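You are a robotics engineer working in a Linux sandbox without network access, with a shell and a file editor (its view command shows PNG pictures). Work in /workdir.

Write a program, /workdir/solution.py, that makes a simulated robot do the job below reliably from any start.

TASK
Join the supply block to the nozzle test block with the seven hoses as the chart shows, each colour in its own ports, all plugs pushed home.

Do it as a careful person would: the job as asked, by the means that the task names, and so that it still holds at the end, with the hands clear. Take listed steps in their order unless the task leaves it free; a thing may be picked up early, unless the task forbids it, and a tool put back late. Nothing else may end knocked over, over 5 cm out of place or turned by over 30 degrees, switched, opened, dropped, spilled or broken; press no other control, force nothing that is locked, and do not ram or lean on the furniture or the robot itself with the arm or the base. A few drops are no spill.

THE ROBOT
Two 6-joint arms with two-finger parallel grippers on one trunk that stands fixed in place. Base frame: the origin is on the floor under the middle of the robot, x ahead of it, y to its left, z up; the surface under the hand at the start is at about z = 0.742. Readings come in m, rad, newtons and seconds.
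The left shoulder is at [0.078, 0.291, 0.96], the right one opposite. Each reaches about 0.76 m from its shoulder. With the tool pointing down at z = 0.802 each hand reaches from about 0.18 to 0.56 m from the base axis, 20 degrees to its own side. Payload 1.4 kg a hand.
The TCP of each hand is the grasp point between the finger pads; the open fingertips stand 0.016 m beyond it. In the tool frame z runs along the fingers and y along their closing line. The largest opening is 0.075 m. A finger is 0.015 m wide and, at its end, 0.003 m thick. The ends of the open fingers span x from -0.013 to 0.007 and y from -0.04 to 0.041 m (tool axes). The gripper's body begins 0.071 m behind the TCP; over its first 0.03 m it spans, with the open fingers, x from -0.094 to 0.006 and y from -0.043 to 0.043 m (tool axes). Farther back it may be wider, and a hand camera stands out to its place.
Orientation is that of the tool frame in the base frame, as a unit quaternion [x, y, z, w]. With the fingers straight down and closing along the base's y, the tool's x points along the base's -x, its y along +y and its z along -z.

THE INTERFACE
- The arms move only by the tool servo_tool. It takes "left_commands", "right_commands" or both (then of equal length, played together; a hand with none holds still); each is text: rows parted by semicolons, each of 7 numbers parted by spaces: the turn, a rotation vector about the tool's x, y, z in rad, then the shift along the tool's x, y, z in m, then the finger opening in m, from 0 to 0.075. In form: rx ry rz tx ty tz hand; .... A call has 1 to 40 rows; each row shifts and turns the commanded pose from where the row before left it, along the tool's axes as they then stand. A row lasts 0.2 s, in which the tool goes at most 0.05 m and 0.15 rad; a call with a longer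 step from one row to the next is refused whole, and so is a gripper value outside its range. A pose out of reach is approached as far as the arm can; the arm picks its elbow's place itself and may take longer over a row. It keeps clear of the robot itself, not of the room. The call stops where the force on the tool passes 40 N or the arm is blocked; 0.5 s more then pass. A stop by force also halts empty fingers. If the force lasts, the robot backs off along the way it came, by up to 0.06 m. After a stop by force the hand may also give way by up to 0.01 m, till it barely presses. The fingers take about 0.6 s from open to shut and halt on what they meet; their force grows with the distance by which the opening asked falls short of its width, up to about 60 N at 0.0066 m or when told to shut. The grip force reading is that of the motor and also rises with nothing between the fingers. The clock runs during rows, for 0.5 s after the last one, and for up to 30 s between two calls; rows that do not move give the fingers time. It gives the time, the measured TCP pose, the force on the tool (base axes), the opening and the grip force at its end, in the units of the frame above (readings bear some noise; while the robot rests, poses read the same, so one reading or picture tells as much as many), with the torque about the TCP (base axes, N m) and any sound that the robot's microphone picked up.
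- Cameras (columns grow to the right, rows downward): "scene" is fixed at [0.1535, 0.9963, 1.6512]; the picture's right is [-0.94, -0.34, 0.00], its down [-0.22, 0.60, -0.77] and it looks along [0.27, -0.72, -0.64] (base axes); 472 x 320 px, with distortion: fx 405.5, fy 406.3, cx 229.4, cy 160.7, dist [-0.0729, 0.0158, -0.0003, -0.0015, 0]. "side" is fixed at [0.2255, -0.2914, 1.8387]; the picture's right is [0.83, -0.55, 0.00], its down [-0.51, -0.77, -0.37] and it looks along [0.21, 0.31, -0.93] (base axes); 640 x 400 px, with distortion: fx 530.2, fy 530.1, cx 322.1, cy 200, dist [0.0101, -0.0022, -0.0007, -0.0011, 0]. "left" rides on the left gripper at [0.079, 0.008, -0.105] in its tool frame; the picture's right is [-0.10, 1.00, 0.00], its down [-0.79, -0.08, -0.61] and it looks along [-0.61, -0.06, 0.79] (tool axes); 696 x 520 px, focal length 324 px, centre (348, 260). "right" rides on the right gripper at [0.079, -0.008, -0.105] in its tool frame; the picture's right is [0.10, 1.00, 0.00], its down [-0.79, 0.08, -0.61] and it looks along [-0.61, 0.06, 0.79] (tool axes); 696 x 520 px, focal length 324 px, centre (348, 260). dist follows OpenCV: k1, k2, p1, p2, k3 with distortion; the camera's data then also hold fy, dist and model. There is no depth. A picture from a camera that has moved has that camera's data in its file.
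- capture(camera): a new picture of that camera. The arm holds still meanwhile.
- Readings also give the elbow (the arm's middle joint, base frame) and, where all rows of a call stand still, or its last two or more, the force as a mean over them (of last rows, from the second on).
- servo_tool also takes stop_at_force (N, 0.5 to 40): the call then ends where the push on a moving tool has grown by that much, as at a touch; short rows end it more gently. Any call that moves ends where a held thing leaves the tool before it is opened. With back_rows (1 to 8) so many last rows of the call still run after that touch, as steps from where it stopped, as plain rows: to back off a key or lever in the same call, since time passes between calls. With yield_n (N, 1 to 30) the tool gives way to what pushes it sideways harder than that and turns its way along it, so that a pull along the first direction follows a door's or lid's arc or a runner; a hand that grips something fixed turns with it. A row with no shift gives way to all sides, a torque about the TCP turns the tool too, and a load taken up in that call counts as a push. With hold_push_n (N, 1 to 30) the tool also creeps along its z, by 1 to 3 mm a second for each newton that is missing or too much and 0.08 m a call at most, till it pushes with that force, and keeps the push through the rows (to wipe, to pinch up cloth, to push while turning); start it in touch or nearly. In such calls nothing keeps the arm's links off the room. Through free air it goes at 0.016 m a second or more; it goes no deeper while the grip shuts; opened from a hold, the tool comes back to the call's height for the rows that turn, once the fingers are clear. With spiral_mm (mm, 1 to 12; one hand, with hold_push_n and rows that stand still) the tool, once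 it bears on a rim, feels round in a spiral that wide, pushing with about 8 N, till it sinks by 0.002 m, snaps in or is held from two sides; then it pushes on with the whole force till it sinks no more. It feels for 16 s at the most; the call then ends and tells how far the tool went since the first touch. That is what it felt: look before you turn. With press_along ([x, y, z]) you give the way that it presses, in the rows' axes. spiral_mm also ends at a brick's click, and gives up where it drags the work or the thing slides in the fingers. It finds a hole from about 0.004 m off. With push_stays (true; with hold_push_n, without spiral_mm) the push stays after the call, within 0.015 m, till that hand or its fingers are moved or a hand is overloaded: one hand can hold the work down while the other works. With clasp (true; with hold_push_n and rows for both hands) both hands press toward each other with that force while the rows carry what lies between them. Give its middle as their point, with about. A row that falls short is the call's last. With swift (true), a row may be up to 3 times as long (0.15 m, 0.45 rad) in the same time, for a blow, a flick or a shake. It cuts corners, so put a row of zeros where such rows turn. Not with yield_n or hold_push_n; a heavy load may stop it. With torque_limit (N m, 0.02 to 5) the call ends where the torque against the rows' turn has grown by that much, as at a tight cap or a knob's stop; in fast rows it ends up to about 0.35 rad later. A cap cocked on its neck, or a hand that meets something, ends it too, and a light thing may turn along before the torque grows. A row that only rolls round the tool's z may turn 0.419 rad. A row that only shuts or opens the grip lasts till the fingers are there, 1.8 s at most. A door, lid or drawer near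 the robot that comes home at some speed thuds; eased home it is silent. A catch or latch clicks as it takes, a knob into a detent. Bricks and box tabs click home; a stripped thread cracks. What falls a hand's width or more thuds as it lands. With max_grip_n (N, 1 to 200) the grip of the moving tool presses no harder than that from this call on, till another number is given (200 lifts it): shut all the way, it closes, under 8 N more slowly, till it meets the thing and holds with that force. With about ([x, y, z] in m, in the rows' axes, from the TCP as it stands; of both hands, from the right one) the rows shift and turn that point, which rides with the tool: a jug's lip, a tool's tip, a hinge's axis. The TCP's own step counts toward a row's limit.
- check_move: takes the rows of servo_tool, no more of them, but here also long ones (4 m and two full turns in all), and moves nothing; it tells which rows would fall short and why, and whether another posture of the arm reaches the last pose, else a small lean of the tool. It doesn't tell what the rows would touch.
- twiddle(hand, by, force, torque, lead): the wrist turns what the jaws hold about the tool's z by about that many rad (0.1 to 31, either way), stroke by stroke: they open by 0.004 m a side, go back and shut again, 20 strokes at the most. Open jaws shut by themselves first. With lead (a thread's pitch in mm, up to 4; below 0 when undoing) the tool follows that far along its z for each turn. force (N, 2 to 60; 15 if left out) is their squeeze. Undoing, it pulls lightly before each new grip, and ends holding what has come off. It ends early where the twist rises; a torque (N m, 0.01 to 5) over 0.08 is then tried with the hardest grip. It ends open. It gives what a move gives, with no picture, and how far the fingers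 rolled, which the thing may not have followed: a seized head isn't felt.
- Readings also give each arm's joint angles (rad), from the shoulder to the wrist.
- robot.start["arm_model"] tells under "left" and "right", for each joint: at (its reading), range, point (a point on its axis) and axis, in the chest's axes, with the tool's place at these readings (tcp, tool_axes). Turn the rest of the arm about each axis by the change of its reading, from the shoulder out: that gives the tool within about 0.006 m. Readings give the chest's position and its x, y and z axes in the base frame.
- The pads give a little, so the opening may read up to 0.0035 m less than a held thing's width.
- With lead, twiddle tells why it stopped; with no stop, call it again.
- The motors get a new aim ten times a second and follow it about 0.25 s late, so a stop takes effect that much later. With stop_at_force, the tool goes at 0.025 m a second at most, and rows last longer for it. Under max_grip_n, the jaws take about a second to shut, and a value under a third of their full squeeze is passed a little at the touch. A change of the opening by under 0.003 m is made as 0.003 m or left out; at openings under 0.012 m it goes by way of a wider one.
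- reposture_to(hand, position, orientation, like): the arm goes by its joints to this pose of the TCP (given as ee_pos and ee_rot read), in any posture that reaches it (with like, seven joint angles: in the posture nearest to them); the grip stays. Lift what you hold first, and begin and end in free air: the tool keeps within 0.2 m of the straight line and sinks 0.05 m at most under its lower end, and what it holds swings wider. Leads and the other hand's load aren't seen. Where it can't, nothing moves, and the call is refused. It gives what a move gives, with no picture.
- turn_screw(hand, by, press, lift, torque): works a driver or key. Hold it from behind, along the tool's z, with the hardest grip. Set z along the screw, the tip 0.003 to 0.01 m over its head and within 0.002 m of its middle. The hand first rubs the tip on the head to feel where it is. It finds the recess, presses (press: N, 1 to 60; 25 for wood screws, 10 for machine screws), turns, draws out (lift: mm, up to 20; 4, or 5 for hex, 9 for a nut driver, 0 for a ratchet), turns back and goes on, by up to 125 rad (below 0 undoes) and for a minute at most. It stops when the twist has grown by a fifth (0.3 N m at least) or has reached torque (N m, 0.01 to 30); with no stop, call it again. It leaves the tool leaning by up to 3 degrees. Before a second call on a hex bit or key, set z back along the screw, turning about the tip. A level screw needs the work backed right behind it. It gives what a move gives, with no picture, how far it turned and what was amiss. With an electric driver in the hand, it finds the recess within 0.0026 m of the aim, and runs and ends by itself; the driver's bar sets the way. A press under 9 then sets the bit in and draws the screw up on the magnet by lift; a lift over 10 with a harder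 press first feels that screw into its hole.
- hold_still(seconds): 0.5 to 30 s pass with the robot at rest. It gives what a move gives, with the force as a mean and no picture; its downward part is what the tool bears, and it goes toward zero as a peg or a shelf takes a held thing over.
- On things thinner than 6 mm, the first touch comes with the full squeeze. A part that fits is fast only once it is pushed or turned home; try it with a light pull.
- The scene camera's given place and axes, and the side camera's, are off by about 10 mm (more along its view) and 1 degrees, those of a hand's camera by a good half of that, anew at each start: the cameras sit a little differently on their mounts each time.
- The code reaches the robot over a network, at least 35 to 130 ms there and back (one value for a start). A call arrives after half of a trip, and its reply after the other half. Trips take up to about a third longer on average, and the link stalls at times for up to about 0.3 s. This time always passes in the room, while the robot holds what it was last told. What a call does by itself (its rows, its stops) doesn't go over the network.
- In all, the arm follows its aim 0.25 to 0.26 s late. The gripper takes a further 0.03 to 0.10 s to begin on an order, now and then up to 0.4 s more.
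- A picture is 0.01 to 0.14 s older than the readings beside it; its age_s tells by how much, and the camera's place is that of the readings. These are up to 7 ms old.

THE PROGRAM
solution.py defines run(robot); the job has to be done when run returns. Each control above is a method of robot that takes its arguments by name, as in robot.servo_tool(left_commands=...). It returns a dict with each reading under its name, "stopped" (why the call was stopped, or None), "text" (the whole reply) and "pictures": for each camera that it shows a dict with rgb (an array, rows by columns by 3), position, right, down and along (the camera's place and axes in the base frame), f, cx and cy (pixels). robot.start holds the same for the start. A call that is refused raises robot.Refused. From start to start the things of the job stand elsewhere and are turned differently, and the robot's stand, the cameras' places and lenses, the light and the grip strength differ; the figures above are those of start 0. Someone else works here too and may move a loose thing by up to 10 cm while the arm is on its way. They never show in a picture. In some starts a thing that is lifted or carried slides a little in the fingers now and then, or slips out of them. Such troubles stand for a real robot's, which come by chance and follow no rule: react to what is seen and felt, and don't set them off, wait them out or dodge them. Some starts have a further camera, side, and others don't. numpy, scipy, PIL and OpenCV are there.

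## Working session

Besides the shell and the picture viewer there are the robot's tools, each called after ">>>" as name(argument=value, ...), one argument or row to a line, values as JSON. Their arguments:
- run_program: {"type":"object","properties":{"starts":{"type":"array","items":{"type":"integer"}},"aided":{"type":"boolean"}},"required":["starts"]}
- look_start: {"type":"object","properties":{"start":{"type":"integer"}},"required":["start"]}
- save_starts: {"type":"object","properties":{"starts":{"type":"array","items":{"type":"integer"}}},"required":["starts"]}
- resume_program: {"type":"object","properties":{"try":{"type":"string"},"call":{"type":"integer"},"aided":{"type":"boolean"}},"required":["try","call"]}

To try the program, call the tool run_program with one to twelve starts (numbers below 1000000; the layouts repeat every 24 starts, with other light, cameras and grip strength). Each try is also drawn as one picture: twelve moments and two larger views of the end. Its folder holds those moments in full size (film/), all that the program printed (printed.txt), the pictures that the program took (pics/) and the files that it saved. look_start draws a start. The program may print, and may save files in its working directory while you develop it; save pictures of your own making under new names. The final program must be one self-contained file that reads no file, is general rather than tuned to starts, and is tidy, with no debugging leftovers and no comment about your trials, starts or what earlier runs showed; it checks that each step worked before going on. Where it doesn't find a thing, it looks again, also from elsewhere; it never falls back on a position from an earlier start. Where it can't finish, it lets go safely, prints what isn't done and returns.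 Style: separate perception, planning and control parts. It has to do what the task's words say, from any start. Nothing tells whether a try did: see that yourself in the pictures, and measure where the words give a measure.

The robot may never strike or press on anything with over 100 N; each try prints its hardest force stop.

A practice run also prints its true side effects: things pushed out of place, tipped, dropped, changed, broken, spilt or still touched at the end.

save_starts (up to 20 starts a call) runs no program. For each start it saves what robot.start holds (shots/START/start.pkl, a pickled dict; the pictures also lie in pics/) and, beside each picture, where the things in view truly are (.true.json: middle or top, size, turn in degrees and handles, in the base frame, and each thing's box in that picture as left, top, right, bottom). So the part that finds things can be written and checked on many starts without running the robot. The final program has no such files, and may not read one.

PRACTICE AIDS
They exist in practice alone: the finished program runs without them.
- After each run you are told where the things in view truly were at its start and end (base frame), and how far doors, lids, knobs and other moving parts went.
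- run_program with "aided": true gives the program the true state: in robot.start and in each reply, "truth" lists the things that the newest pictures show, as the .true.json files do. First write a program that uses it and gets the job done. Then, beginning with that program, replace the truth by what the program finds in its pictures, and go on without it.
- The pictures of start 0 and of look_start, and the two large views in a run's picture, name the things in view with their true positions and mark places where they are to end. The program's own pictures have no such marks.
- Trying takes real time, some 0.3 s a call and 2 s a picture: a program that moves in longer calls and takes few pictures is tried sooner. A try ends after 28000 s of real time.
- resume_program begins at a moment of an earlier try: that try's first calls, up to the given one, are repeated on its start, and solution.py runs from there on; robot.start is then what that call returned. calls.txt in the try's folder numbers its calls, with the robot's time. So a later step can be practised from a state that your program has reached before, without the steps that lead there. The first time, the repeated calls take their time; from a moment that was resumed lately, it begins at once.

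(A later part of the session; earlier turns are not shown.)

```bash
cd /workdir; cat src/a_model.py src/b_ports.py
```

```text
"""Joins the supply block to the nozzle test block with seven hoses.

The hand cameras first survey the fourteen ports, which also calibrates both arms. Then, hose by
hose, one hand picks up a plug, the other takes the dangling plug, and each in turn sets its plug
on its port, watched by both cameras, and pushes it in till it snaps.
"""
import re
from collections import Counter
from contextlib import suppress
from dataclasses import dataclass, field
from functools import cached_property
from itertools import combinations, compress, product

import cv2
import numpy as np
from scipy.optimize import least_squares
from scipy.spatial import cKDTree
from scipy.spatial.transform import Rotation

# ======================================================================================
# The job and its parts
# ======================================================================================

HANDS = ("left", "right")
SIDE = {"left": 1.0, "right": -1.0}
OTHER = {"left": "right", "right": "left"}
# Each hand serves the block on its own side. Ports are listed from the robot outward.
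PORT_NAMES = {
    "left": ["ARGON", "WARM", "COLD", "P4", "P3", "P2", "P1"],
    "right": ["OUT", "IN", "GAS", "N4", "N3", "N2", "N1"],
}
# The hose chart, with the farthest ports first.
CHART = {
    "yellow": {"left": "P2", "right": "N1"},
    "white": {"left": "P1", "right": "N2"},
    "black": {"left": "P4", "right": "N3"},
    "orange": {"left": "P3", "right": "N4"},
    "green": {"left": "ARGON", "right": "GAS"},
    "blue": {"left": "COLD", "right": "IN"},
    "red": {"left": "WARM", "right": "OUT"},
}
PORT_PITCH = 0.036
ROW_GAP = 0.124
TABLE_Z = 0.740
BLOCK_TOP = 0.774
BARREL_RADIUS = 0.007
TIP_REACH = 0.021  # from a plug's middle to the tip of its pin
SEATED_RISE = 0.013  # from a port to the middle of a plug that is home in it
UP = np.array([0.0, 0.0, 1.0])


class Setback(Exception):
    """A step did not work."""


def port_index(hand, colour):
    """The number, among all fourteen, of the port for that hose on that hand's block."""
    return 7 * HANDS.index(hand) + PORT_NAMES[hand].index(CHART[colour][hand])


# ======================================================================================
# Geometry and the robot's build
# ======================================================================================

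JOINT_LOW = np.array([-2.583, -1.535, 0.45, -1.535, 0.035, -2.059])
JOINT_HIGH = np.array([3.019, 2.059, 3.054, 1.535, 3.106, 2.059])
STIFFNESS = np.array([80.0, 80.0, 80.0, 10.0, 10.0, 10.0])  # N m / rad
STICTION = np.array([0.0035, 0.007, 0.003, 0.0055, 0.0055, 0.003])  # rad of lag by friction
WIDE_OPEN = 0.075
FINGERTIPS = np.array([[0.0065, -0.0393, 0.0155], [0.0065, 0.0393, 0.0155]])  # when wide open
FOCAL = 324.1
CENTRE = np.array([347.5, 259.5])
PICTURE_SIZE = np.array([696, 520])


def unit(v):
    return v / np.maximum(np.linalg.norm(v, axis=-1, keepdims=True), 1e-9)


def turn(axis, angle):
    """Rotation matrices about the coordinate axis of that index."""
    i, j = (axis + 1) % 3, (axis + 2) % 3
    matrix = np.zeros(np.shape(angle) + (3, 3))
    matrix[..., axis, axis] = 1.0
    matrix[..., i, i] = matrix[..., j, j] = np.cos(angle)
    matrix[..., j, i] = np.sin(angle)
    matrix[..., i, j] = -matrix[..., j, i]
    return matrix


def rotation(vector):
    return Rotation.from_rotvec(vector).as_matrix()


def swing_to(start, goal):
    """The least rotation that takes one unit vector to another."""
    return rotation(unit(np.cross(start, goal)) * np.arccos(np.clip(start @ goal, -1, 1)))


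def degrees_between(first, second):
    return np.degrees(np.arccos(np.clip((unit(first) * unit(second)).sum(axis=-1), -1, 1)))


def grid(*values):
    """All combinations of the values, as one flat array for each."""
    return [part.ravel() for part in np.meshgrid(*values, indexing="ij")]


def frame(axes, origin):
    matrix = np.zeros(np.broadcast_shapes(np.shape(axes)[:-2], np.shape(origin)[:-1]) + (4, 4))
    matrix[..., :3, :3] = axes
    matrix[..., :3, 3] = origin
    matrix[..., 3, 3] = 1.0
    return matrix


def shifted(pose, offset):
    return frame(pose[..., :3, :3], pose[..., :3, 3] + offset)


def apply(pose, points):
    """Points carried along by one pose, or by each of several."""
    origin = pose[..., None, :3, 3] if np.ndim(points) > 1 else pose[..., :3, 3]
    return np.asarray(points) @ np.swapaxes(pose[..., :3, :3], -1, -2) + origin


def attitude(heading, tilt):
    """Tool axes with the fingers pointing down, then tilted up toward the heading (degrees)."""
    return turn(2, np.radians(heading)) @ turn(1, np.pi - np.radians(tilt))


CAMERA_MOUNT = {
    "left": frame(rotation([-0.4957, -0.5463, 1.602]), [0.0797, 0.0078, -0.1042]),
    "right": frame(rotation([-0.534, -0.4835, 1.4157]), [0.0794, -0.008, -0.1046]),
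}


def gripper_solids(opening):
    """The corners of both fingers and of the gripper's body, in the tool frame."""
    finger = np.array([[7.5, 0, 16], [3, 0, 16], [-13, 0, 2], [-90, 0, -66], [7.5, 0, -68],
                       [7.5, 2.6, 16], [3, 2.6, 16], [4, 31, -68], [-90, 10, -68]]) / 1000
    finger[:, 1] += opening / 2
    body = np.array(list(product([-0.094, 0.007], [-0.045, 0.045], [-0.065, -0.11])))
    return [finger, finger * [1, -1, 1], body]


def shoulder(hand):
    return np.array([0.06, 0.3 * SIDE[hand], 0.96])


def forward(hand, q):
    """The tool's pose for joint angles q (..., 6)."""
    side = SIDE[hand]
    axes, place = turn(2, -side * q[..., 0]), shoulder(hand)
    place = place + axes @ [0.02, 0.0, 0.0]
    for joint, link in ((1, [0.0, 0.0, 0.264]), (2, [-0.06, 0.0, 0.245]), (3, [0.0, 0.0, 0.0739])):
        axes = axes @ turn(1, q[..., joint])
        place = place + axes @ link
    axes = axes @ turn(0, side * (np.pi / 2 - q[..., 4])) @ turn(2, -side * q[..., 5])
    return frame(axes, place + axes @ [0.044, 0.0, 0.1664])


def inverse(hand, pose):
    """The joint angles for tool poses (..., 4, 4); NaN where out of reach."""
    side, axes = SIDE[hand], pose[..., :3, :3]
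    wrist = pose[..., :3, 3] - axes @ [0.044, 0.0, 0.1664] - shoulder(hand)
    yaw = np.arctan2(wrist[..., 1], wrist[..., 0])
    local = turn(2, -yaw) @ axes
    pitch = np.arctan2(local[..., 0, 2], local[..., 2, 2]) % (2 * np.pi)
    swing = np.arcsin(np.clip(local[..., 1, 2], -1, 1))
    roll = np.arctan2(local[..., 1, 0], local[..., 1, 1])
    out = np.hypot(wrist[..., 0], wrist[..., 1]) - 0.02 - 0.0739 * np.sin(pitch)
    up = wrist[..., 2] - 0.0739 * np.cos(pitch)
    upper, lower = 0.264, np.hypot(0.245, 0.06)
    with np.errstate(invalid="ignore"):
        bend = np.arccos((out**2 + up**2 - upper**2 - lower**2) / (2 * upper * lower))
    lift = np.arctan2(out, up) - np.arctan2(lower * np.sin(bend), upper + lower * np.cos(bend))
    elbow = bend + np.arctan2(0.06, 0.245)
    return np.stack([-side * yaw, lift, elbow, pitch - lift - elbow,
                     np.pi / 2 + side * swing, -side * roll], axis=-1)


def joint_room(q):
    """How far the tightest joint is from its limit; negative where out of reach."""
    return np.nan_to_num(np.minimum(q - JOINT_LOW, JOINT_HIGH - q).min(axis=-1), nan=-1.0)


def levers(hand, q, point):
    """How fast a point of the tool rises with each joint angle (m / rad)."""
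    nudged = q[..., None, :] + 1e-6 * np.eye(7, 6)
    height = (forward(hand, nudged) @ np.append(point, 1.0))[..., 2]
    return (height[..., :6] - height[..., 6:]) / 1e-6


# ======================================================================================
# Perception: pictures, ports and calibration
# ======================================================================================

def pixels(local):
    """Where points given in a camera's frame appear in its picture."""
    return local[..., :2] / np.maximum(local[..., 2:], 1e-3) * FOCAL + CENTRE


def sample(image, uv, interpolation=cv2.INTER_LINEAR):
    """The image's values at pixels (..., 2); zero outside it."""
    flat = np.clip(uv.reshape(-1, 2), -9, 9999).astype(np.float32)
    block = np.pad(flat, ((0, 512 - len(flat) % 512), (0, 0))).reshape(-1, 512, 2)
    values = cv2.remap(image, block, None, interpolation).reshape(-1, *image.shape[2:])
    return values[:len(flat)].reshape(uv.shape[:-1] + image.shape[2:])


# Shares of red, green and blue, and how far they may be off, apart from paling in a highlight.
PAINTS = {
    "white": ([0.350, 0.338, 0.312], 0.06),
    "black": ([0.338, 0.333, 0.329], 0.07),
    "yellow": ([0.510, 0.410, 0.080], 0.075),
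    "orange": ([0.615, 0.290, 0.095], 0.07),
    "red": ([0.670, 0.172, 0.158], 0.085),
    "green": ([0.235, 0.520, 0.245], 0.11),
    "blue": ([0.160, 0.285, 0.555], 0.12),
    "brass": ([0.520, 0.377, 0.103], 0.085),
}


@dataclass
class Picture:
    """A hand camera's picture, with the joint readings and the camera's pose."""

    hand: str
    rgb: np.ndarray
    joints: np.ndarray
    camera: np.ndarray
    grey: np.ndarray  # how the supply block's top looks to this camera
    blinds: list  # convex things that block the view, as corners in the camera's frame
    paints: dict = field(default_factory=dict)

    def local(self, points):
        return (np.asarray(points) - self.camera[:3, 3]) @ self.camera[:3, :3]

    def project(self, points):
        return pixels(self.local(points))

    def rays(self, uv):
        flat = (uv - CENTRE) / FOCAL
        return unit(np.concatenate([flat, np.ones_like(flat[..., :1])], -1) @ self.camera[:3, :3].T)

    def on_level(self, uv, z):
        """Where the rays through these pixels meet the level z."""
        rays = self.rays(uv)
        reach = (z - self.camera[2, 3]) / np.minimum(rays[..., 2:], -1e-3)
        return self.camera[:3, 3] + rays * reach

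    def hide(self, corners):
        """Adds a blind, and drops what was worked out without it."""
        self.blinds, self.paints = self.blinds + [corners], {}
        for name in ("free", "edges", "soft_edges"):
            vars(self).pop(name, None)

    def shows(self, points):
        return sample(self.free, self.project(points)) > 0.5

    @cached_property
    def free(self):
        """1 where no gripper blocks the view."""
        mask = np.ones(self.rgb.shape[:2], np.float32)
        for corners in self.blinds:
            if corners[:, 2].min() > 0.01:
                cv2.fillConvexPoly(mask, cv2.convexHull((8 * pixels(corners)).astype(np.int32)), 0, shift=3)
        return cv2.erode(mask, np.ones((3, 3)))

    @cached_property
    def yellowness(self):
        rgb = self.rgb.astype(np.float32) + 60
        return (rgb[..., 0] + rgb[..., 1] - 2 * rgb[..., 2]) / rgb.sum(axis=2)

    def paint(self, name):
        """How much each pixel looks like that paint, from 0 to 1."""
        if name not in self.paints:
            shade = (cv2.GaussianBlur(self.rgb.astype(np.float32), (0, 0), 0.8) + 1) / np.float32(self.grey)
            total = shade @ np.ones(3, np.float32)
            shares, slack = PAINTS[name]
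            tint, hue = shade / total[..., None] - 1 / 3, np.float32(shares) - 1 / 3
            strength = np.clip(tint @ hue / (hue @ hue), 0.8, 1.0)
            off = (tint - strength[..., None] * hue)**2 @ np.ones(3, np.float32) / slack**2
            brightness = {"white": np.maximum((total - 0.9) / 1.8, 0.2), "black": (2.1 - total) / 0.9}.get(name, 1.0)
            self.paints[name] = (np.exp(-off**2) * np.clip(brightness, 0, 1) * self.free).astype(np.float32)
        return self.paints[name]

    @cached_property
    def edges(self):
        """Edges as the cosine and sine of twice their direction, faint ones almost like strong ones."""
        smooth = cv2.GaussianBlur(np.sqrt(self.rgb / np.float32(self.grey) + 0.03), (0, 0), 0.6)
        dx, dy = (cv2.Scharr(smooth, cv2.CV_32F, *order, scale=1 / 32) for order in ((1, 0), (0, 1)))
        xx, yy, xy = (part @ np.ones(3, np.float32) for part in (dx * dx, dy * dy, dx * dy))
        strongest = cv2.GaussianBlur(cv2.dilate(xx + yy, np.ones((5, 5))), (0, 0), 0.8)
        return np.dstack([yy - xx, -2 * xy]) * (self.free / (strongest + 0.022**2))[..., None]

    @cached_property
    def soft_edges(self):
        return 2 * cv2.GaussianBlur(self.edges, (0, 0), 1.5)


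def ring_shape(x, y):
    """1 on a port's brass hexagon, else 0."""
    size = np.maximum(abs(y), 0.866 * abs(x) + 0.5 * abs(y))
    return ((size > 0.0043) & (size < 0.0078)).astype(np.float32)


def match_peaks(image, template, least):
    """Sub-pixel places (of the template's corner) where it matches, the best first."""
    score = cv2.matchTemplate(image, template, cv2.TM_CCOEFF_NORMED)
    contrast = cv2.matchTemplate(image, template, cv2.TM_CCOEFF) / (template.var() * template.size)
    good = (score == cv2.dilate(score, np.ones((5, 5)))) & (score > least) & (contrast > 0.075)
    peaks = []
    for row, col in sorted(np.argwhere(good[1:-1, 1:-1]) + 1, key=lambda at: -score[tuple(at)]):
        before, at, after = np.array([score[row, col - 1:col + 2], score[row - 1:row + 2, col]]).T
        peaks.append([col, row] + 0.5 * (before - after) / (before - 2 * at + after - 1e-9))
    return peaks


def find_rings(picture):
    """All that looks like a port at the level of the blocks' tops."""
    step, corner = 0.001, np.array([0.15, -0.35, BLOCK_TOP])
    y, x = np.mgrid[:700, :650] * step
    uv = picture.project(corner + np.dstack([x, y, 0 * x])).astype(np.float32)
    plan = cv2.remap(picture.yellowness, uv, None, cv2.INTER_LINEAR)
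    y, x = np.mgrid[-12:13, -12:13] * step
    peaks = match_peaks(plan, cv2.GaussianBlur(ring_shape(x, y), (0, 0), 1.4), 0.62)
    return np.array([corner + step * np.append(peak + 12, 0) for peak in peaks]).reshape(-1, 3)


def find_row(picture):
    """A row of seven evenly spaced ports, from near to far, and the hand whose block it is on."""
    rings = find_rings(picture)[:40]
    for first, last in combinations(rings, 2):
        if abs(np.linalg.norm(last - first) / (6 * PORT_PITCH) - 1) < 0.18:
            gaps = np.linalg.norm(np.linspace(first, last, 7)[:, None] - rings, axis=2)
            if gaps.min(axis=1).max() < 0.005:
                row = np.array(sorted(rings[gaps.argmin(axis=1)], key=lambda ring: ring[0]))
                shade = np.median(sample(picture.rgb, picture.project((row[1:] + row[:-1]) / 2)))
                return row, "left" if shade > np.median(picture.rgb[:200]) else "right"
    return None, None


def port_pixels(picture, port, radius):
    """Where a port shows within that many pixels of where it is expected."""
    centre = picture.project(port)
    rim = picture.project(port + turn(2, np.arange(8) * np.pi / 4) @ [0.0125, 0.0, 0.0])
    half = np.ceil(abs(rim - centre).max(axis=0)).astype(int) + 1
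    low = np.maximum(np.round(centre).astype(int) - half - radius, 0)
    high = np.minimum(np.round(centre).astype(int) + half + radius + 1, PICTURE_SIZE)
    if half.max() > 80 or (high - low < 2 * half + 3).any():
        return []
    fine = np.meshgrid(*[centre[k] - half[k] + (np.arange(6 * half[k] + 3) - 1) / 3 for k in (0, 1)])
    offset = picture.on_level(np.dstack(fine), BLOCK_TOP) - port
    template = cv2.resize(ring_shape(offset[..., 0], offset[..., 1]), tuple(2 * half + 1),
                          interpolation=cv2.INTER_AREA)
    if template.sum() < 12:
        return []
    window = picture.yellowness[low[1]:high[1], low[0]:high[0]]
    peaks = match_peaks(window, cv2.GaussianBlur(template, (0, 0), 0.8), 0.78)
    return [low + half + peak for peak in peaks]


def sight_ports(picture, ports, radius):
    """The indices and pixels of the ports that show, all displaced in much the same way."""
    found = [(k, uv) for k, port in enumerate(ports) for uv in port_pixels(picture, port, radius)]
    if not found:
        return np.zeros(0, int), np.zeros((0, 2))
    index, uv = (np.array(column) for column in zip(*found))
    moves = uv - picture.project(ports[index])
    slack = 2.5 + 0.2 * radius
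    gaps = np.linalg.norm(moves[:, None] - moves, axis=2)
    votes = np.maximum(1 - (gaps / slack)**2, 0).sum(axis=1) - np.linalg.norm(moves, axis=1) / radius
    agreeing = gaps[votes.argmax()] < slack
    return index[agreeing], uv[agreeing]


def find_fingertips(pictures):
    """The pixels of the open fingertips: the tops of what stays dark in all the pictures."""
    low, high, zoom = np.array([200, 170]), np.array([500, 300]), 4
    grey = np.mean([p.rgb[low[1]:high[1], low[0]:high[0]] for p in pictures], axis=(0, 3))
    level = 0.55 * np.percentile(grey[-15:], 15) + 0.45 * np.median(grey)
    dark = cv2.resize(grey, None, fx=zoom, fy=zoom, interpolation=cv2.INTER_CUBIC) < level
    _, labels, stats, _ = cv2.connectedComponentsWithStats(
        cv2.morphologyEx(dark.astype(np.uint8), cv2.MORPH_OPEN, np.ones((9, 9))))
    tips = []
    for label in 1 + np.argsort(-stats[1:, cv2.CC_STAT_AREA])[:2]:
        top = np.argwhere(labels == label)[:30 * zoom**2, ::-1]
        tips.append(low + (top.mean(axis=0) + 0.5) / zoom - [0.5, 2.7])
    return np.array(sorted(tips, key=lambda tip: tip[0]))


def find_grey(pictures, ports):
    """How the supply block's top looks, midway between its ports."""
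    shades = []
    for picture in pictures:
        index, uv = sight_ports(picture, ports[:7], 8)
        between = ((uv[1:] + uv[:-1]) / 2)[np.diff(index) == 1]
        shades.extend(sample(picture.rgb, between))
    if not shades:
        raise Setback("the supply block is not in sight")
    return np.median(shades, axis=0)


class Calibration:
    """The places of the ports, and where hands and cameras truly are for given joint readings.

    Each arm's unknowns: joint offsets (6), joint sag under its own weight (6), the shift and tilt
    of its shoulder (6), and the turn and shift of its camera on the mount (6).
    """

    USUAL = np.array([0.0, -0.012, 0.005, 0.0, 0.0, 0.0, 0.0, -0.038, -0.01, -0.04, 0.0, 0.0,
                      0.0, -0.012, 0.0, 0.0, 0.0, -0.002, 0.0, 0.0, 0.0, 0.0, 0.0, 0.0])
    SPREAD = np.array([0.01, 0.01, 0.012, 0.05, 0.04, 0.04, 1e-3, 0.015, 0.015, 0.02, 0.02, 1e-3,
                       0.005, 0.007, 1e-3, 0.012, 0.005, 0.004, 0.008, 0.008, 0.008, 0.004, 0.004, 0.007])
    WEIGHT_AT = np.array([-0.04, 0.0, -0.11])

    def __init__(self, row, side):
        """Starts from the row of ports on one side."""
        yaw = np.arctan2(*(row[-1] - row[0])[1::-1])
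        across = turn(2, yaw)[:2, 1] * ROW_GAP / 2
        self.rows = np.array([[*(row[3, :2] + (SIDE[hand] - SIDE[side]) * across), yaw] for hand in HANDS])
        self.arms = {hand: self.USUAL.copy() for hand in HANDS}
        self.sightings = {hand: [] for hand in HANDS}
        self.fingertips = {}
        self.grey = {hand: np.full(3, 150.0) for hand in HANDS}

    @property
    def ports(self):
        """The supply block's seven ports, then the nozzle block's."""
        steps = np.arange(-3, 4)[:, None] * PORT_PITCH
        return np.vstack([[x, y, BLOCK_TOP] + steps * [np.cos(yaw), np.sin(yaw), 0.0]
                          for x, y, yaw in self.rows])

    def port(self, hand, colour):
        return self.ports[port_index(hand, colour)]

    def mount(self, hand):
        return CAMERA_MOUNT[hand] @ frame(rotation(self.arms[hand][18:21]), self.arms[hand][21:])

    def _stand(self, hand):
        tilt = rotation(self.arms[hand][12:15])
        return frame(tilt, shoulder(hand) - tilt @ shoulder(hand) + self.arms[hand][15:18])

    def _error(self, hand, q):
        return self.arms[hand][:6] + self.arms[hand][6:12] * levers(hand, q, self.WEIGHT_AT)

    def tool(self, hand, q):
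        return self._stand(hand) @ forward(hand, q + self._error(hand, q))

    def camera(self, hand, q):
        return self.tool(hand, q) @ self.mount(hand)

    def joints(self, hand, pose):
        """The joint readings at which the tool truly has this pose."""
        true = inverse(hand, np.linalg.inv(self._stand(hand)) @ pose)
        return true - self._error(hand, true - self.arms[hand][:6])

    def picture(self, hand, rgb, q, opening):
        blinds = [apply(np.linalg.inv(self.mount(hand)), solid) for solid in gripper_solids(opening)]
        return Picture(hand, rgb, q, self.camera(hand, q), self.grey[hand], blinds)

    def add(self, picture, index, uv):
        self.sightings[picture.hand].append((picture.joints, index, uv))

    def misfits(self, hand):
        """For each of the hand's pictures, how far off the ports are foreseen (pixels)."""
        if not self.sightings[hand]:
            return []
        ports = self.ports
        views = np.linalg.inv(self.camera(hand, np.array([q for q, _, _ in self.sightings[hand]])))
        return [pixels(apply(view, ports[index])) - uv
                for view, (_, index, uv) in zip(views, self.sightings[hand])]

    def _residuals(self, unknowns):
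        self.rows = unknowns[:6].reshape(2, 3)
        self.arms = dict(zip(HANDS, unknowns[6:].reshape(2, 24)))
        apart = (self.rows[0] - self.rows[1]) @ turn(2, self.rows[0, 2])
        parts = [(apart - [0.0, ROW_GAP, 0.0]) / [0.003, 0.003, 0.02]]
        for hand in HANDS:
            parts.append((self.arms[hand] - self.USUAL) / self.SPREAD)
            # Noise in the joint readings shifts a picture as a whole.
            for misfit in self.misfits(hand):
                common = misfit.mean(axis=0)
                parts += [common / 0.9, (misfit - common).ravel() / 0.35]
            if hand in self.fingertips:
                foreseen = pixels(apply(np.linalg.inv(self.mount(hand)), FINGERTIPS))
                parts.append((foreseen - self.fingertips[hand]).ravel() / 0.6)
        return np.concatenate(parts)

    def solve(self):
        start = np.concatenate([self.rows.ravel(), *self.arms.values()])
        scale = np.concatenate([np.full(6, 0.02), self.SPREAD, self.SPREAD])
        rough = least_squares(self._residuals, start, x_scale=scale, max_nfev=3).x
        self._residuals(least_squares(self._residuals, rough, x_scale=scale, loss="soft_l1",
                                      f_scale=2.0, max_nfev=4).x)
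```

```bash
cd /workdir; cat src/c_plugs.py src/e_control.py; cat build.py dev/wrap.py
```

```text
# ======================================================================================
# Perception: plugs
# ======================================================================================

@dataclass
class Plug:
    """A plug's middle, the direction of its pin, and how well it matched the pictures."""

    centre: np.ndarray
    axis: np.ndarray
    score: float = 0.0

    @property
    def tip(self):
        return self.centre + TIP_REACH * self.axis

    @property
    def corners(self):
        """The corners of a box that holds the plug with a little to spare."""
        edges = np.vstack([(TIP_REACH + 0.001) * self.axis, (BARREL_RADIUS + 0.001) * square_to(self.axis)])
        return self.centre + np.array(list(product((-1, 1), repeat=3))) @ edges

    def moved(self, pose):
        return Plug(apply(pose, self.centre), pose[:3, :3] @ self.axis, self.score)


@dataclass
class Belief:
    """Where a plug is expected, with the spreads of its middle and its axis along given axes."""

    plug: Plug
    centre_spread: object
    axis_spread: object
    axes: np.ndarray = field(default_factory=lambda: np.eye(3))

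    def doubt(self, centres, axes):
        off = np.hstack([(centres - self.plug.centre) @ self.axes / self.centre_spread,
                         (axes - self.plug.axis) @ self.axes / self.axis_spread])
        return 0.03 * (np.sqrt(1 + 0.5 * off**2) - 1).sum(axis=1)


def plug_outline():
    """Points on a plug's outline, their tangents and their weights.

    The coordinates run along the plug, across it in the picture, and across it in depth.
    """
    marks = [(20.8, 0, 0, 0, 1, 0, 1.0)]
    for side in (-1, 1):
        marks.append((-22.2, 1.3 * side, -2.7, 0, 1, 0.5 * side, 0.8))
        marks += [(along, 7 * side, 0, 1, 0, 0, 1.0) for along in np.linspace(-9.5, 8.5, 7)]
        marks += [(along, 2.55 * side, 0, 1, 0, 0, 0.8) for along in (13.5, 15.5, 17.5)]
        marks += [(along, (5.6 + 0.1 * along) * side, 0, 1, 0.1 * side, 0, 0.8) for along in (-15, -17, -19.5)]
        for (along, radius), angle in product(((11.4, 5.9), (-12.8, -5.6)), (0.45, 0.75, 1.05)):
            across, deep = radius * np.sin(side * angle), radius * np.cos(angle)
            marks.append((along, across, deep, 0, deep, -across, 1.0))
    marks = np.array(marks)
    return marks[:, :3] / 1000, unit(marks[:, 3:6]) / 1000, marks[:, 6] / marks[:, 6].sum()


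OUTLINE, OUTLINE_TANGENTS, OUTLINE_WEIGHTS = plug_outline()
ON_BARREL = np.array(list(product((-7, -2.5, 2.5, 7.5), (-4.6, 0, 4.6), [0]))) / 1000
BY_BARREL = np.array(list(product((-7, 0, 7, 17), (-10, 10), [0]))) / 1000
ON_FERRULE = np.array(list(product((-15, -19), (-2.6, 0, 2.6), [0]))) / 1000
BY_FERRULE = np.array(list(product((-17, -20), (-5.5, 5.5), [0]))) / 1000


def plug_match(picture, colour, centres, axes, sharp):
    """How well plugs at these places match the picture: by outline, paint and brass ferrule."""
    centres, axes = picture.local(centres), axes @ picture.camera[:3, :3]
    across = unit(np.cross(axes, centres))
    deep = np.cross(across, axes)
    deep *= -np.sign((deep * centres).sum(axis=1) * (axes * centres).sum(axis=1))[:, None]
    basis = np.stack([axes, across, deep], axis=1)

    def seen(points):
        return pixels(centres[:, None] + points @ basis)

    def share(paint, points):
        uv = seen(points)
        return sample(picture.paint(paint), uv).mean(axis=1) / np.maximum(sample(picture.free, uv).mean(axis=1), 0.6)

    uv = seen(OUTLINE)
    du, dv = np.moveaxis(seen(OUTLINE + OUTLINE_TANGENTS) - uv, -1, 0)
    edge = sample(picture.edges, uv, cv2.INTER_CUBIC) if sharp else sample(picture.soft_edges, uv)
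    along = (edge[..., 0] * (du**2 - dv**2) + edge[..., 1] * 2 * du * dv) / (du**2 + dv**2 + 1e-9)
    outline = along @ OUTLINE_WEIGHTS / np.maximum(sample(picture.free, uv) @ OUTLINE_WEIGHTS, 0.7)
    return (0.6 * outline + 0.25 * share(colour, ON_BARREL) - 0.11 * share(colour, BY_BARREL)
            + 0.16 * share("brass", ON_FERRULE) - 0.08 * share("brass", BY_FERRULE))


def is_painted(picture, colour, plug):
    """Whether the plug's barrel shows that colour, and more of it than of any other."""
    across = unit(np.cross(plug.axis, plug.centre - picture.camera[:3, 3]))
    uv = picture.project(plug.centre + ON_BARREL[:, :2] @ [plug.axis, across])
    shares = {other: sample(picture.paint(other), uv).mean() for other in CHART}
    return shares[colour] >= max(0.3, *shares.values())


def square_to(axis):
    """Two unit vectors square to the axis and to each other."""
    first = unit(np.cross(axis, np.eye(3)[np.argmin(abs(axis))]))
    return np.array([first, np.cross(axis, first)])


def fit_plug(pictures, colour, guess, belief, discord=0.002):
    """Refines a guess in one or two pictures; their lines of sight may pass that far apart."""
    rays = [unit(guess.centre - picture.camera[:3, 3]) for picture in pictures]
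    apart = unit(np.cross(rays[0], rays[-1]))
    moves = np.vstack([0.0015 * square_to(rays[0]), 0.004 * rays[0]])
    leans = 0.12 * square_to(guess.axis)

    def rate(steps, sharp):
        centres, axes = guess.centre + steps[:, :3] @ moves, unit(guess.axis + steps[:, 3:5] @ leans)
        matches = [plug_match(picture, colour, centres + k * discord * steps[:, 5:] * apart, axes, sharp)
                   for k, picture in enumerate(pictures)]
        return centres, axes, np.mean(matches, axis=0) - belief.doubt(centres, axes) - 0.005 * steps[:, 5]**2

    random = np.random.default_rng(0)
    mean, scatter = np.zeros(6), np.eye(6)
    for step in range(22):
        trials = random.standard_normal((160, 6)) @ np.linalg.cholesky(scatter).T
        best = trials[np.argsort(-rate(mean + trials, step > 4)[2])[:20]]
        mean, scatter = mean + best.mean(axis=0), 0.35 * scatter + 0.65 * best.T @ best / len(best)
    return Plug(*(part[0] for part in rate(mean[None], True)))


def search_plugs(picture, colour, centres, axes, belief, count=5):
    """The best plugs in one picture near these middles and directions, the best first."""
    centres = centres[sample(picture.paint(colour), picture.project(centres)) > 0.1]
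    centres, axes = np.repeat(centres, len(axes), axis=0), np.tile(axes, (len(centres), 1))
    promise = sum(weight * sample(picture.paint(paint), picture.project(centres + along * axes))
                  for paint, along, weight in ((colour, 0.007, 1), (colour, -0.006, 1), ("brass", -0.017, 2)))
    kept = np.argsort(-promise)[:6000]
    centres, axes = centres[kept], axes[kept]
    scores = plug_match(picture, colour, centres, axes, False) - belief.doubt(centres, axes)
    tips = unit(picture.local(centres + TIP_REACH * axes))
    plugs = []
    while len(plugs) < count and scores.max(initial=0) > 0.15:
        best = scores.argmax()
        plugs.append(fit_plug([picture], colour, Plug(centres[best], axes[best]), belief))
        distance = np.linalg.norm(picture.local(centres[best]))
        scores[np.linalg.norm(tips - tips[best], axis=1) * distance < 0.012] = 0
    distinct = []
    for plug in sorted(plugs, key=lambda plug: -plug.score):
        if all(np.linalg.norm(plug.centre - other.centre) > 0.012 for other in distinct):
            distinct.append(plug)
    return distinct


def lying_plugs(picture, colour, floor):
    """The plugs of that colour that lie flat on these points of the table and the blocks."""
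    plugs = []
    for level in (TABLE_Z, BLOCK_TOP):
        centres = floor[floor[:, 2] == level] + BARREL_RADIUS * UP
        belief = Belief(Plug(centres[0], np.zeros(3)), [np.inf, np.inf, 0.003], [np.inf, np.inf, 0.06])
        plugs += search_plugs(picture, colour, centres, turn(2, np.arange(24) * np.pi / 12)[:, :, 0], belief)
    plugs = [plug for plug in plugs if plug.score > 0.5 and is_painted(picture, colour, plug)]
    rays = [unit(picture.local(plug.centre)) for plug in plugs]
    return [plug for plug, ray in zip(plugs, rays)
            if all(other.score <= plug.score or degrees_between(ray, to_other) > 2 for other, to_other in zip(plugs, rays))]


def plugs_near(picture, colour, belief):
    """The plugs of that colour that one picture shows about where one is expected."""
    sight = belief.plug.centre - picture.camera[:3, 3]
    reach, lean = 2.5 * np.max(belief.centre_spread), 2.0 * np.max(belief.axis_spread)

    def disc(radius, step):
        grid = np.mgrid[-60:61, -60:61].reshape(2, -1).T * step
        return grid[np.linalg.norm(grid, axis=1) <= radius]

    rays = sight + disc(reach, np.clip(reach / 12, 0.001, 0.0025)) @ square_to(unit(sight))
    scales = [scale for scale in 1.12**np.arange(-4, 5) if abs(scale - 1) * np.linalg.norm(sight) <= reach]
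    centres = picture.camera[:3, 3] + np.vstack([scale * rays for scale in scales])
    axes = rotation(disc(lean, max(0.15, lean / 4.2)) @ square_to(belief.plug.axis)) @ belief.plug.axis
    return search_plugs(picture, colour, centres, axes, belief, count=4)


def pair_plugs(pictures, first, second, discord):
    """The plugs in space that a sighting in each picture may show, the best first."""
    eyes = np.array([picture.camera[:3, 3] for picture in pictures])
    plugs = []
    for pair in product(first, second):
        rays = np.array([plug.centre for plug in pair]) - eyes
        scales = np.linalg.lstsq(rays.T * [1, -1], eyes[1] - eyes[0], rcond=None)[0]
        ends = eyes + scales[:, None] * rays
        if np.linalg.norm(ends[0] - ends[1]) < 0.002 + 3 * discord and abs(scales - 1).max() < 0.15:
            # Each picture tells little of how the plug leans along its line of sight.
            normals = unit(np.cross(rays, [plug.axis for plug in pair]))
            axis = np.linalg.solve(normals.T @ normals + 0.03 * np.eye(3), pair[0].axis + pair[1].axis)
            plugs.append(Plug(ends[0], unit(axis), pair[0].score + pair[1].score))
    return sorted(plugs, key=lambda plug: -plug.score)


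def locate_plug(pictures, colour, belief, discord):
    """The plug that fits both pictures best; failing that, the one that the first shows clearly."""
    first, second = (plugs_near(picture, colour, belief) for picture in pictures)
    guesses = pair_plugs(pictures, first, second, discord)[:2] + first[:1] + [belief.plug]
    fits = [fit_plug(pictures, colour, guess, belief, discord) for guess in guesses]
    fits += [Plug(plug.centre, plug.axis, 0.7 * plug.score) for plug in first[:1]]
    return max(fits, key=lambda plug: plug.score)


def fallen_plugs(pictures, colour):
    """The plugs of that colour that both pictures show, however they lie, lean or hang."""
    headings, slopes = grid(np.arange(0, 360, 18), np.arange(15, 140, 25))
    axes = np.vstack([attitude(headings, slopes)[:, :, 2], -UP])
    belief = Belief(Plug(UP, UP), np.inf, np.inf)
    sightings = []
    for picture in pictures:
        uv = 2.0 * np.argwhere(cv2.erode(picture.paint(colour), np.ones((5, 5)))[::2, ::2] > 0.3)[:, ::-1]
        uv = uv[sample(cv2.dilate(picture.paint("brass"), np.ones((51, 51))), uv) > 0.3]
        uv = uv[::1 + len(uv) // 3000]
        centres = np.vstack([picture.on_level(uv, TABLE_Z + rise) for rise in (0.01, 0.04, 0.08, 0.12)])
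        sightings.append(search_plugs(picture, colour, centres, axes, belief, count=8))
    plugs = [fit_plug(pictures, colour, guess, belief, 0.003) for guess in pair_plugs(pictures, *sightings, 0.003)[:4]]
    return [plug for plug in plugs if plug.score > 0.42 and is_painted(pictures[0], colour, plug)]


def seated_plug(port):
    return Plug(port + SEATED_RISE * UP, -UP)


def find_seated(picture, colour, port, spread):
    """The plug that stands in a port, with the picture displaced by about that much."""
    plug = seated_plug(port)
    sight = unit(plug.centre - picture.camera[:3, 3])
    belief = Belief(plug, [spread, spread, 0.0005], 0.005, np.vstack([square_to(sight), sight]).T)
    return fit_plug([picture], colour, plug, belief)


def plugs_amiss(pictures, ports):
    """Of the colours of these ports in one row, those whose plug is missing or stands higher than the rest."""
    plugs = [[find_seated(picture, colour, port, 0.003) for colour, port in ports.items()] for picture in pictures]
    heights = np.array([[plug.centre[2] for plug in row] for row in plugs])
    rises = (heights - np.median(heights, axis=1, keepdims=True)).mean(axis=0)
    scores = np.max([[plug.score for plug in row] for row in plugs], axis=0)
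    needed = np.full(len(ports), 0.25)
    for picture in pictures:
        needed[sight_ports(picture, np.array(list(ports.values())), 8)[0]] = 0.45
    amiss = (rises > 0.0015) | (scores < needed)
    note("seated", (rises * 1000).round(1), scores.round(2), amiss * 1)  # dev
    return list(compress(ports, amiss))


def anchor(picture, ports, seated, near):
    """Corrects the camera's pose by the open ports and the seated plugs, above all near a point."""
    rings = np.delete(ports, list(seated), axis=0)
    index, uv = sight_ports(picture, rings, 9)
    marks = [(rings[k], pixel, 0.3) for k, pixel in zip(index, uv) if picture.shows(rings[k])]
    for k, colour in seated.items():
        plug = seated_plug(ports[k])
        if np.linalg.norm(ports[k] - near) < 2.5 * PORT_PITCH and picture.shows(plug.centre):
            found = find_seated(picture, colour, ports[k], 0.003)
            if found.score > 0.4:
                marks.append((plug.centre, picture.project(found.centre), 0.6))
    if marks:
        points, uv, noise = (np.array(column) for column in zip(*marks))
        noise = noise * (1 + np.linalg.norm(points - near, axis=1) / 0.08)
        local = picture.local(points)

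        def change(x):
            return frame(rotation(0.006 * x[:3]), 0.0015 * x[3:])

        def residuals(x):
            return np.append((pixels(apply(change(x), local)) - uv) / noise[:, None], x)

        best = least_squares(residuals, np.zeros(6), loss="soft_l1").x
        picture.camera = picture.camera @ np.linalg.inv(change(best))
    return len(marks)


# ======================================================================================
# Control
# ======================================================================================

class Arms:
    """Both arms, commanded in joint angles."""

    ROW_SHIFT, ROW_TURN, CALL_ROWS = 0.048, 0.145, 40
    SHAKE = np.array([2.4, -2.0, 1.6, -1.3, 1.0, 0.0])

    def __init__(self, robot):
        self.robot = robot
        self.reply = robot.start
        self.aim = {hand: self.joints(hand) for hand in HANDS}
        self.opening = {hand: WIDE_OPEN for hand in HANDS}
        self.sounds = Counter()

    def _listen(self, reply):
        self.sounds.update(sound for sound in ("snap", "pop") if sound in str(reply.get("heard")))
        return reply

    @property
    def time(self):
        return self.reply["t"]

    def joints(self, hand):
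        """The joint readings, averaged with those that the tool's pose reading implies."""
        read = np.delete(self.reply[hand + "_joint angles"], 2)
        axes = Rotation.from_quat(self.reply[hand + "_ee_rot"]).as_matrix()
        implied = inverse(hand, frame(axes, self.reply[hand + "_ee_pos"]))
        return 0.7 * implied + 0.3 * read if abs(implied - read).max() < 0.02 else read

    def width(self, hand):
        return self.reply[hand + "_grip_width"]

    def force(self, hand):
        return np.array(self.reply[hand + "_wrist_force"])

    @staticmethod
    def _steps(hand, path):
        poses = forward(hand, path)
        steps = np.linalg.inv(poses[:-1]) @ poses[1:]
        return np.hstack([Rotation.from_matrix(steps[:, :3, :3]).as_rotvec(), steps[:, :3, 3]])

    def _rows(self, hand, path):
        return ";".join(" ".join(f"{value:.6f}" for value in (*step, self.opening[hand]))
                        for step in self._steps(hand, path))

    def rows_needed(self, hand, path):
        """For each step of a joint path, the share of a longest row that it takes."""
        steps = self._steps(hand, path)
        return np.maximum(np.linalg.norm(steps[:, :3], axis=1) / self.ROW_TURN,
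                          np.linalg.norm(steps[:, 3:], axis=1) / self.ROW_SHIFT)

    def play(self, paths):
        """Runs equally long joint paths, a row for each point. Tells whether they ran to the end."""
        paths = {hand: np.vstack([self.aim[hand], path]) for hand, path in paths.items()}
        if not all(np.isfinite(path).all() for path in paths.values()):
            raise Setback("a pose is out of reach")
        while True:
            need = np.max([self.rows_needed(hand, path) for hand, path in paths.items()], axis=0)
            long = np.flatnonzero(need > 1.0)
            if not long.size:
                break
            paths = {hand: np.insert(path, long + 1, (path[long] + path[long + 1]) / 2, axis=0)
                     for hand, path in paths.items()}
        for first in range(0, len(need), self.CALL_ROWS):
            parts = {hand: path[first:first + self.CALL_ROWS + 1] for hand, path in paths.items()}
            commands = {hand + "_commands": self._rows(hand, part) for hand, part in parts.items()}
            try:
                self.reply = self._listen(self.robot.servo_tool(**commands))
            except self.robot.Refused as refusal:
                raise Setback(f"a move was refused ({refusal})") from refusal
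            # A stop leaves the arms commanded to where they are; a row out of reach, somewhere in that row.
            short = re.search(r"row (\d+)", str([text for key, text in self.reply.items() if "out of reach" in key]))
            for hand, part in parts.items():
                ends = np.linspace(*part[int(short[1]) - 1:][:2], 21) if short else part[-1:]
                end = ends[np.linalg.norm(ends - self.joints(hand), axis=1).argmin()]
                self.aim[hand] = self.joints(hand) if self.reply["stopped"] else end
            if self.reply["stopped"] or (short and first + int(short[1]) < len(need)):
                return False
        return True

    def must_play(self, paths):
        if not self.play(paths):
            raise Setback("the arm was stopped on its way")

    def glide(self, paths, pace, settle=()):
        """Follows joint paths with a gentle start and end, at that share of the top speed.

        The hands to settle then sway about their goals ever less, which frees the joints of friction.
        """
        effort = np.max([self.rows_needed(hand, path) for hand, path in paths.items()], axis=0)
        marks = np.append(0, np.cumsum(effort + 1e-6))
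        share = np.linspace(0, 1, int(np.ceil(marks[-1] / pace)) + 1)[1:]
        wanted = marks[-1] * (share - 0.08 * np.sin(2 * np.pi * share))
        rows = {hand: np.column_stack([np.interp(wanted, marks, angles) for angles in path.T])
                for hand, path in paths.items()}
        if settle:
            rows = {hand: np.vstack([path, path[-1] + (hand in settle) * np.outer(self.SHAKE, STICTION)])
                    for hand, path in rows.items()}
        self.must_play(rows)

    def trust_readings(self, hand):
        """Takes the settled hand's readings for what it is commanded."""
        self.aim[hand] = self.joints(hand)

    def grip(self, hand, opening):
        self.opening[hand] = opening
        self.play({hand: [self.aim[hand]]})

    def wait(self, seconds):
        self.reply = self._listen(self.robot.hold_still(seconds=seconds))

    def capture(self, hand):
        reply = self._listen(self.robot.capture(camera=hand))
        return np.asarray(reply["pictures"][hand]["rgb"], dtype=np.uint8)


"""build.py 'extra code' [run label]  -> development solution.py"""
import sys,glob,pickle,base64
s=''.join(open(f).read() for f in sorted(glob.glob('/workdir/src/*.py')))+open('/workdir/dev/wrap.py').read()
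s+='\nORDER=lambda j:j.order\n'+(sys.argv[1] if len(sys.argv)>1 else '')+'\n'
if len(sys.argv)>2:
    e=[e for e in pickle.load(open('/workdir/runs/%s/log.pkl'%sys.argv[2],'rb')) if e['kind']=='snap' and (e['label']==sys.argv[3] or str(e['n'])==sys.argv[3])][0]
    s+='CALL0=%d\nSNAP=%r\n'%(e['n'],base64.b64encode(pickle.dumps(e['state']))); print('resume at',e['n'])
open('/workdir/solution.py','w').write(s); compile(s,'solution.py','exec')

# ---------------- development wrapper
import pickle as _pickle, contextlib as _ctx, time as _time, traceback as _tb, base64 as _b64, copy as _copy
np.set_printoptions(precision=4, suppress=True, linewidth=170)
LOG=[]; EV=[]
def note(*a): print('[%d t%.0f]'%(PROXY.n,PROXY.t),*a,flush=True)
def keep(p,job):
    p.n=sum(e['kind']=='capture' for e in LOG)-1
    LOG[-1].update(q=p.joints,hand=p.hand,opening=job.arms.width(p.hand),camera=p.camera,qo=job.arms.joints(OTHER[p.hand]),oo=job.arms.width(OTHER[p.hand]),seated=dict(job.seated))
def truth(colour,plug):
    tr=[t for t in (PROXY.truth or []) if t['name']==colour+' hose plug']
    if not tr: return ''
    t=min(tr,key=lambda t:np.linalg.norm(t['centre']-plug.centre))
    return 'T%s tilt %s d%s'%((np.array(t['centre'])*1000).round().astype(int),t.get('tilt',0),((plug.centre-t['centre'])*1000).round(1))
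def _plain(x):
    if isinstance(x,(Plug,Belief)): return {k:_plain(v) for k,v in x.__dict__.items()}
    return x
def seen(kind,colour,plug,pictures,*a,**kw):
    note(kind,colour,'%.2f'%plug.score,*a,truth(colour,plug))
    EV.append(dict(kind=kind,colour=colour,plug=_plain(plug),pics=[p.n for p in pictures],cams=[p.camera for p in pictures],n=PROXY.n,truth=PROXY.truth,**{k:_plain(v) for k,v in kw.items()}))
def snapshot(job,label):
    note('=====',label)
    st=dict(label=label,cal=dict(job.calibration.__dict__),aim=job.arms.aim,opening=job.arms.opening,grips={h:_plain(g) for h,g in job.grips.items()},rest={k:v for k,v in job.__dict__.items() if k not in('arms','calibration','planner','grips','tried')},tried={c:[(g.hand,_plain(g.plug),g.pose) for g in v] for c,v in job.tried.items()})
    LOG.append(dict(kind='snap',n=PROXY.n,label=label,state=_copy.deepcopy(st)))
def restore(job):
    if not globals().get('SNAP'): return False
    st=_pickle.loads(_b64.b64decode(SNAP))
    job.calibration=Calibration.__new__(Calibration); job.calibration.__dict__.update(st['cal'])
    job.arms.aim=st['aim']; job.arms.opening=st['opening']; job.grips={h:Plug(**g) for h,g in st['grips'].items()}; job.__dict__.update(st['rest'])
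    job.planner=Planner(job.calibration,job.seated); job.tried={c:[Grasp(h,Plug(**p),(r or [np.eye(4)])[0],None,0,0) for h,p,*r in v] for c,v in st['tried'].items()}
    if st.get('label')=='setback': job.recover()
    return True
class _Proxy:
    def __init__(s,robot): s.Refused=robot.Refused; s._r=robot; s.start=robot.start; s.n=globals().get('CALL0',0); s.t=robot.start['t']; s.t0=s.t; s.truth=robot.start.get('truth')
    def __getattr__(s,name):
        def call(**kw):
            if s.t-s.t0>globals().get('TMAX',1e9): raise SystemError('time limit')
            r=getattr(s._r,name)(**kw); s.n+=1; s.t=r.get('t',s.t); s.truth=r.get('truth',s.truth)
            e={k:v for k,v in r.items() if k not in('pictures','text')}
            LOG.append(dict(kind=name,n=s.n,kw=kw,r=e))
            x={k:v for k,v in e.items() if not k.startswith(('left','right','chest','stop')) and k not in('t','truth')}
            if name!='capture' and (x or r['stopped']): note('   !!',r['stopped'] or '',x)
            return r
        return call
_run=run
def run(robot):
    global PROXY
    PROXY=_Proxy(robot); LOG.append(dict(kind='start',n=0,r={k:v for k,v in robot.start.items() if k not in('pictures','text')}))
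    t0=_time.time()
    with open('out.txt','w') as f, _ctx.redirect_stdout(f):
        try: _run(PROXY)
        except Exception: _tb.print_exc(file=f,limit=-3)
        finally:
            print('END t%.0f real %.0f cpu %.0f calls %d'%(PROXY.t,_time.time()-t0,_time.process_time(),PROXY.n)); _pickle.dump(LOG,open('log.pkl','wb')); _pickle.dump(EV,open('ev.pkl','wb'))
```

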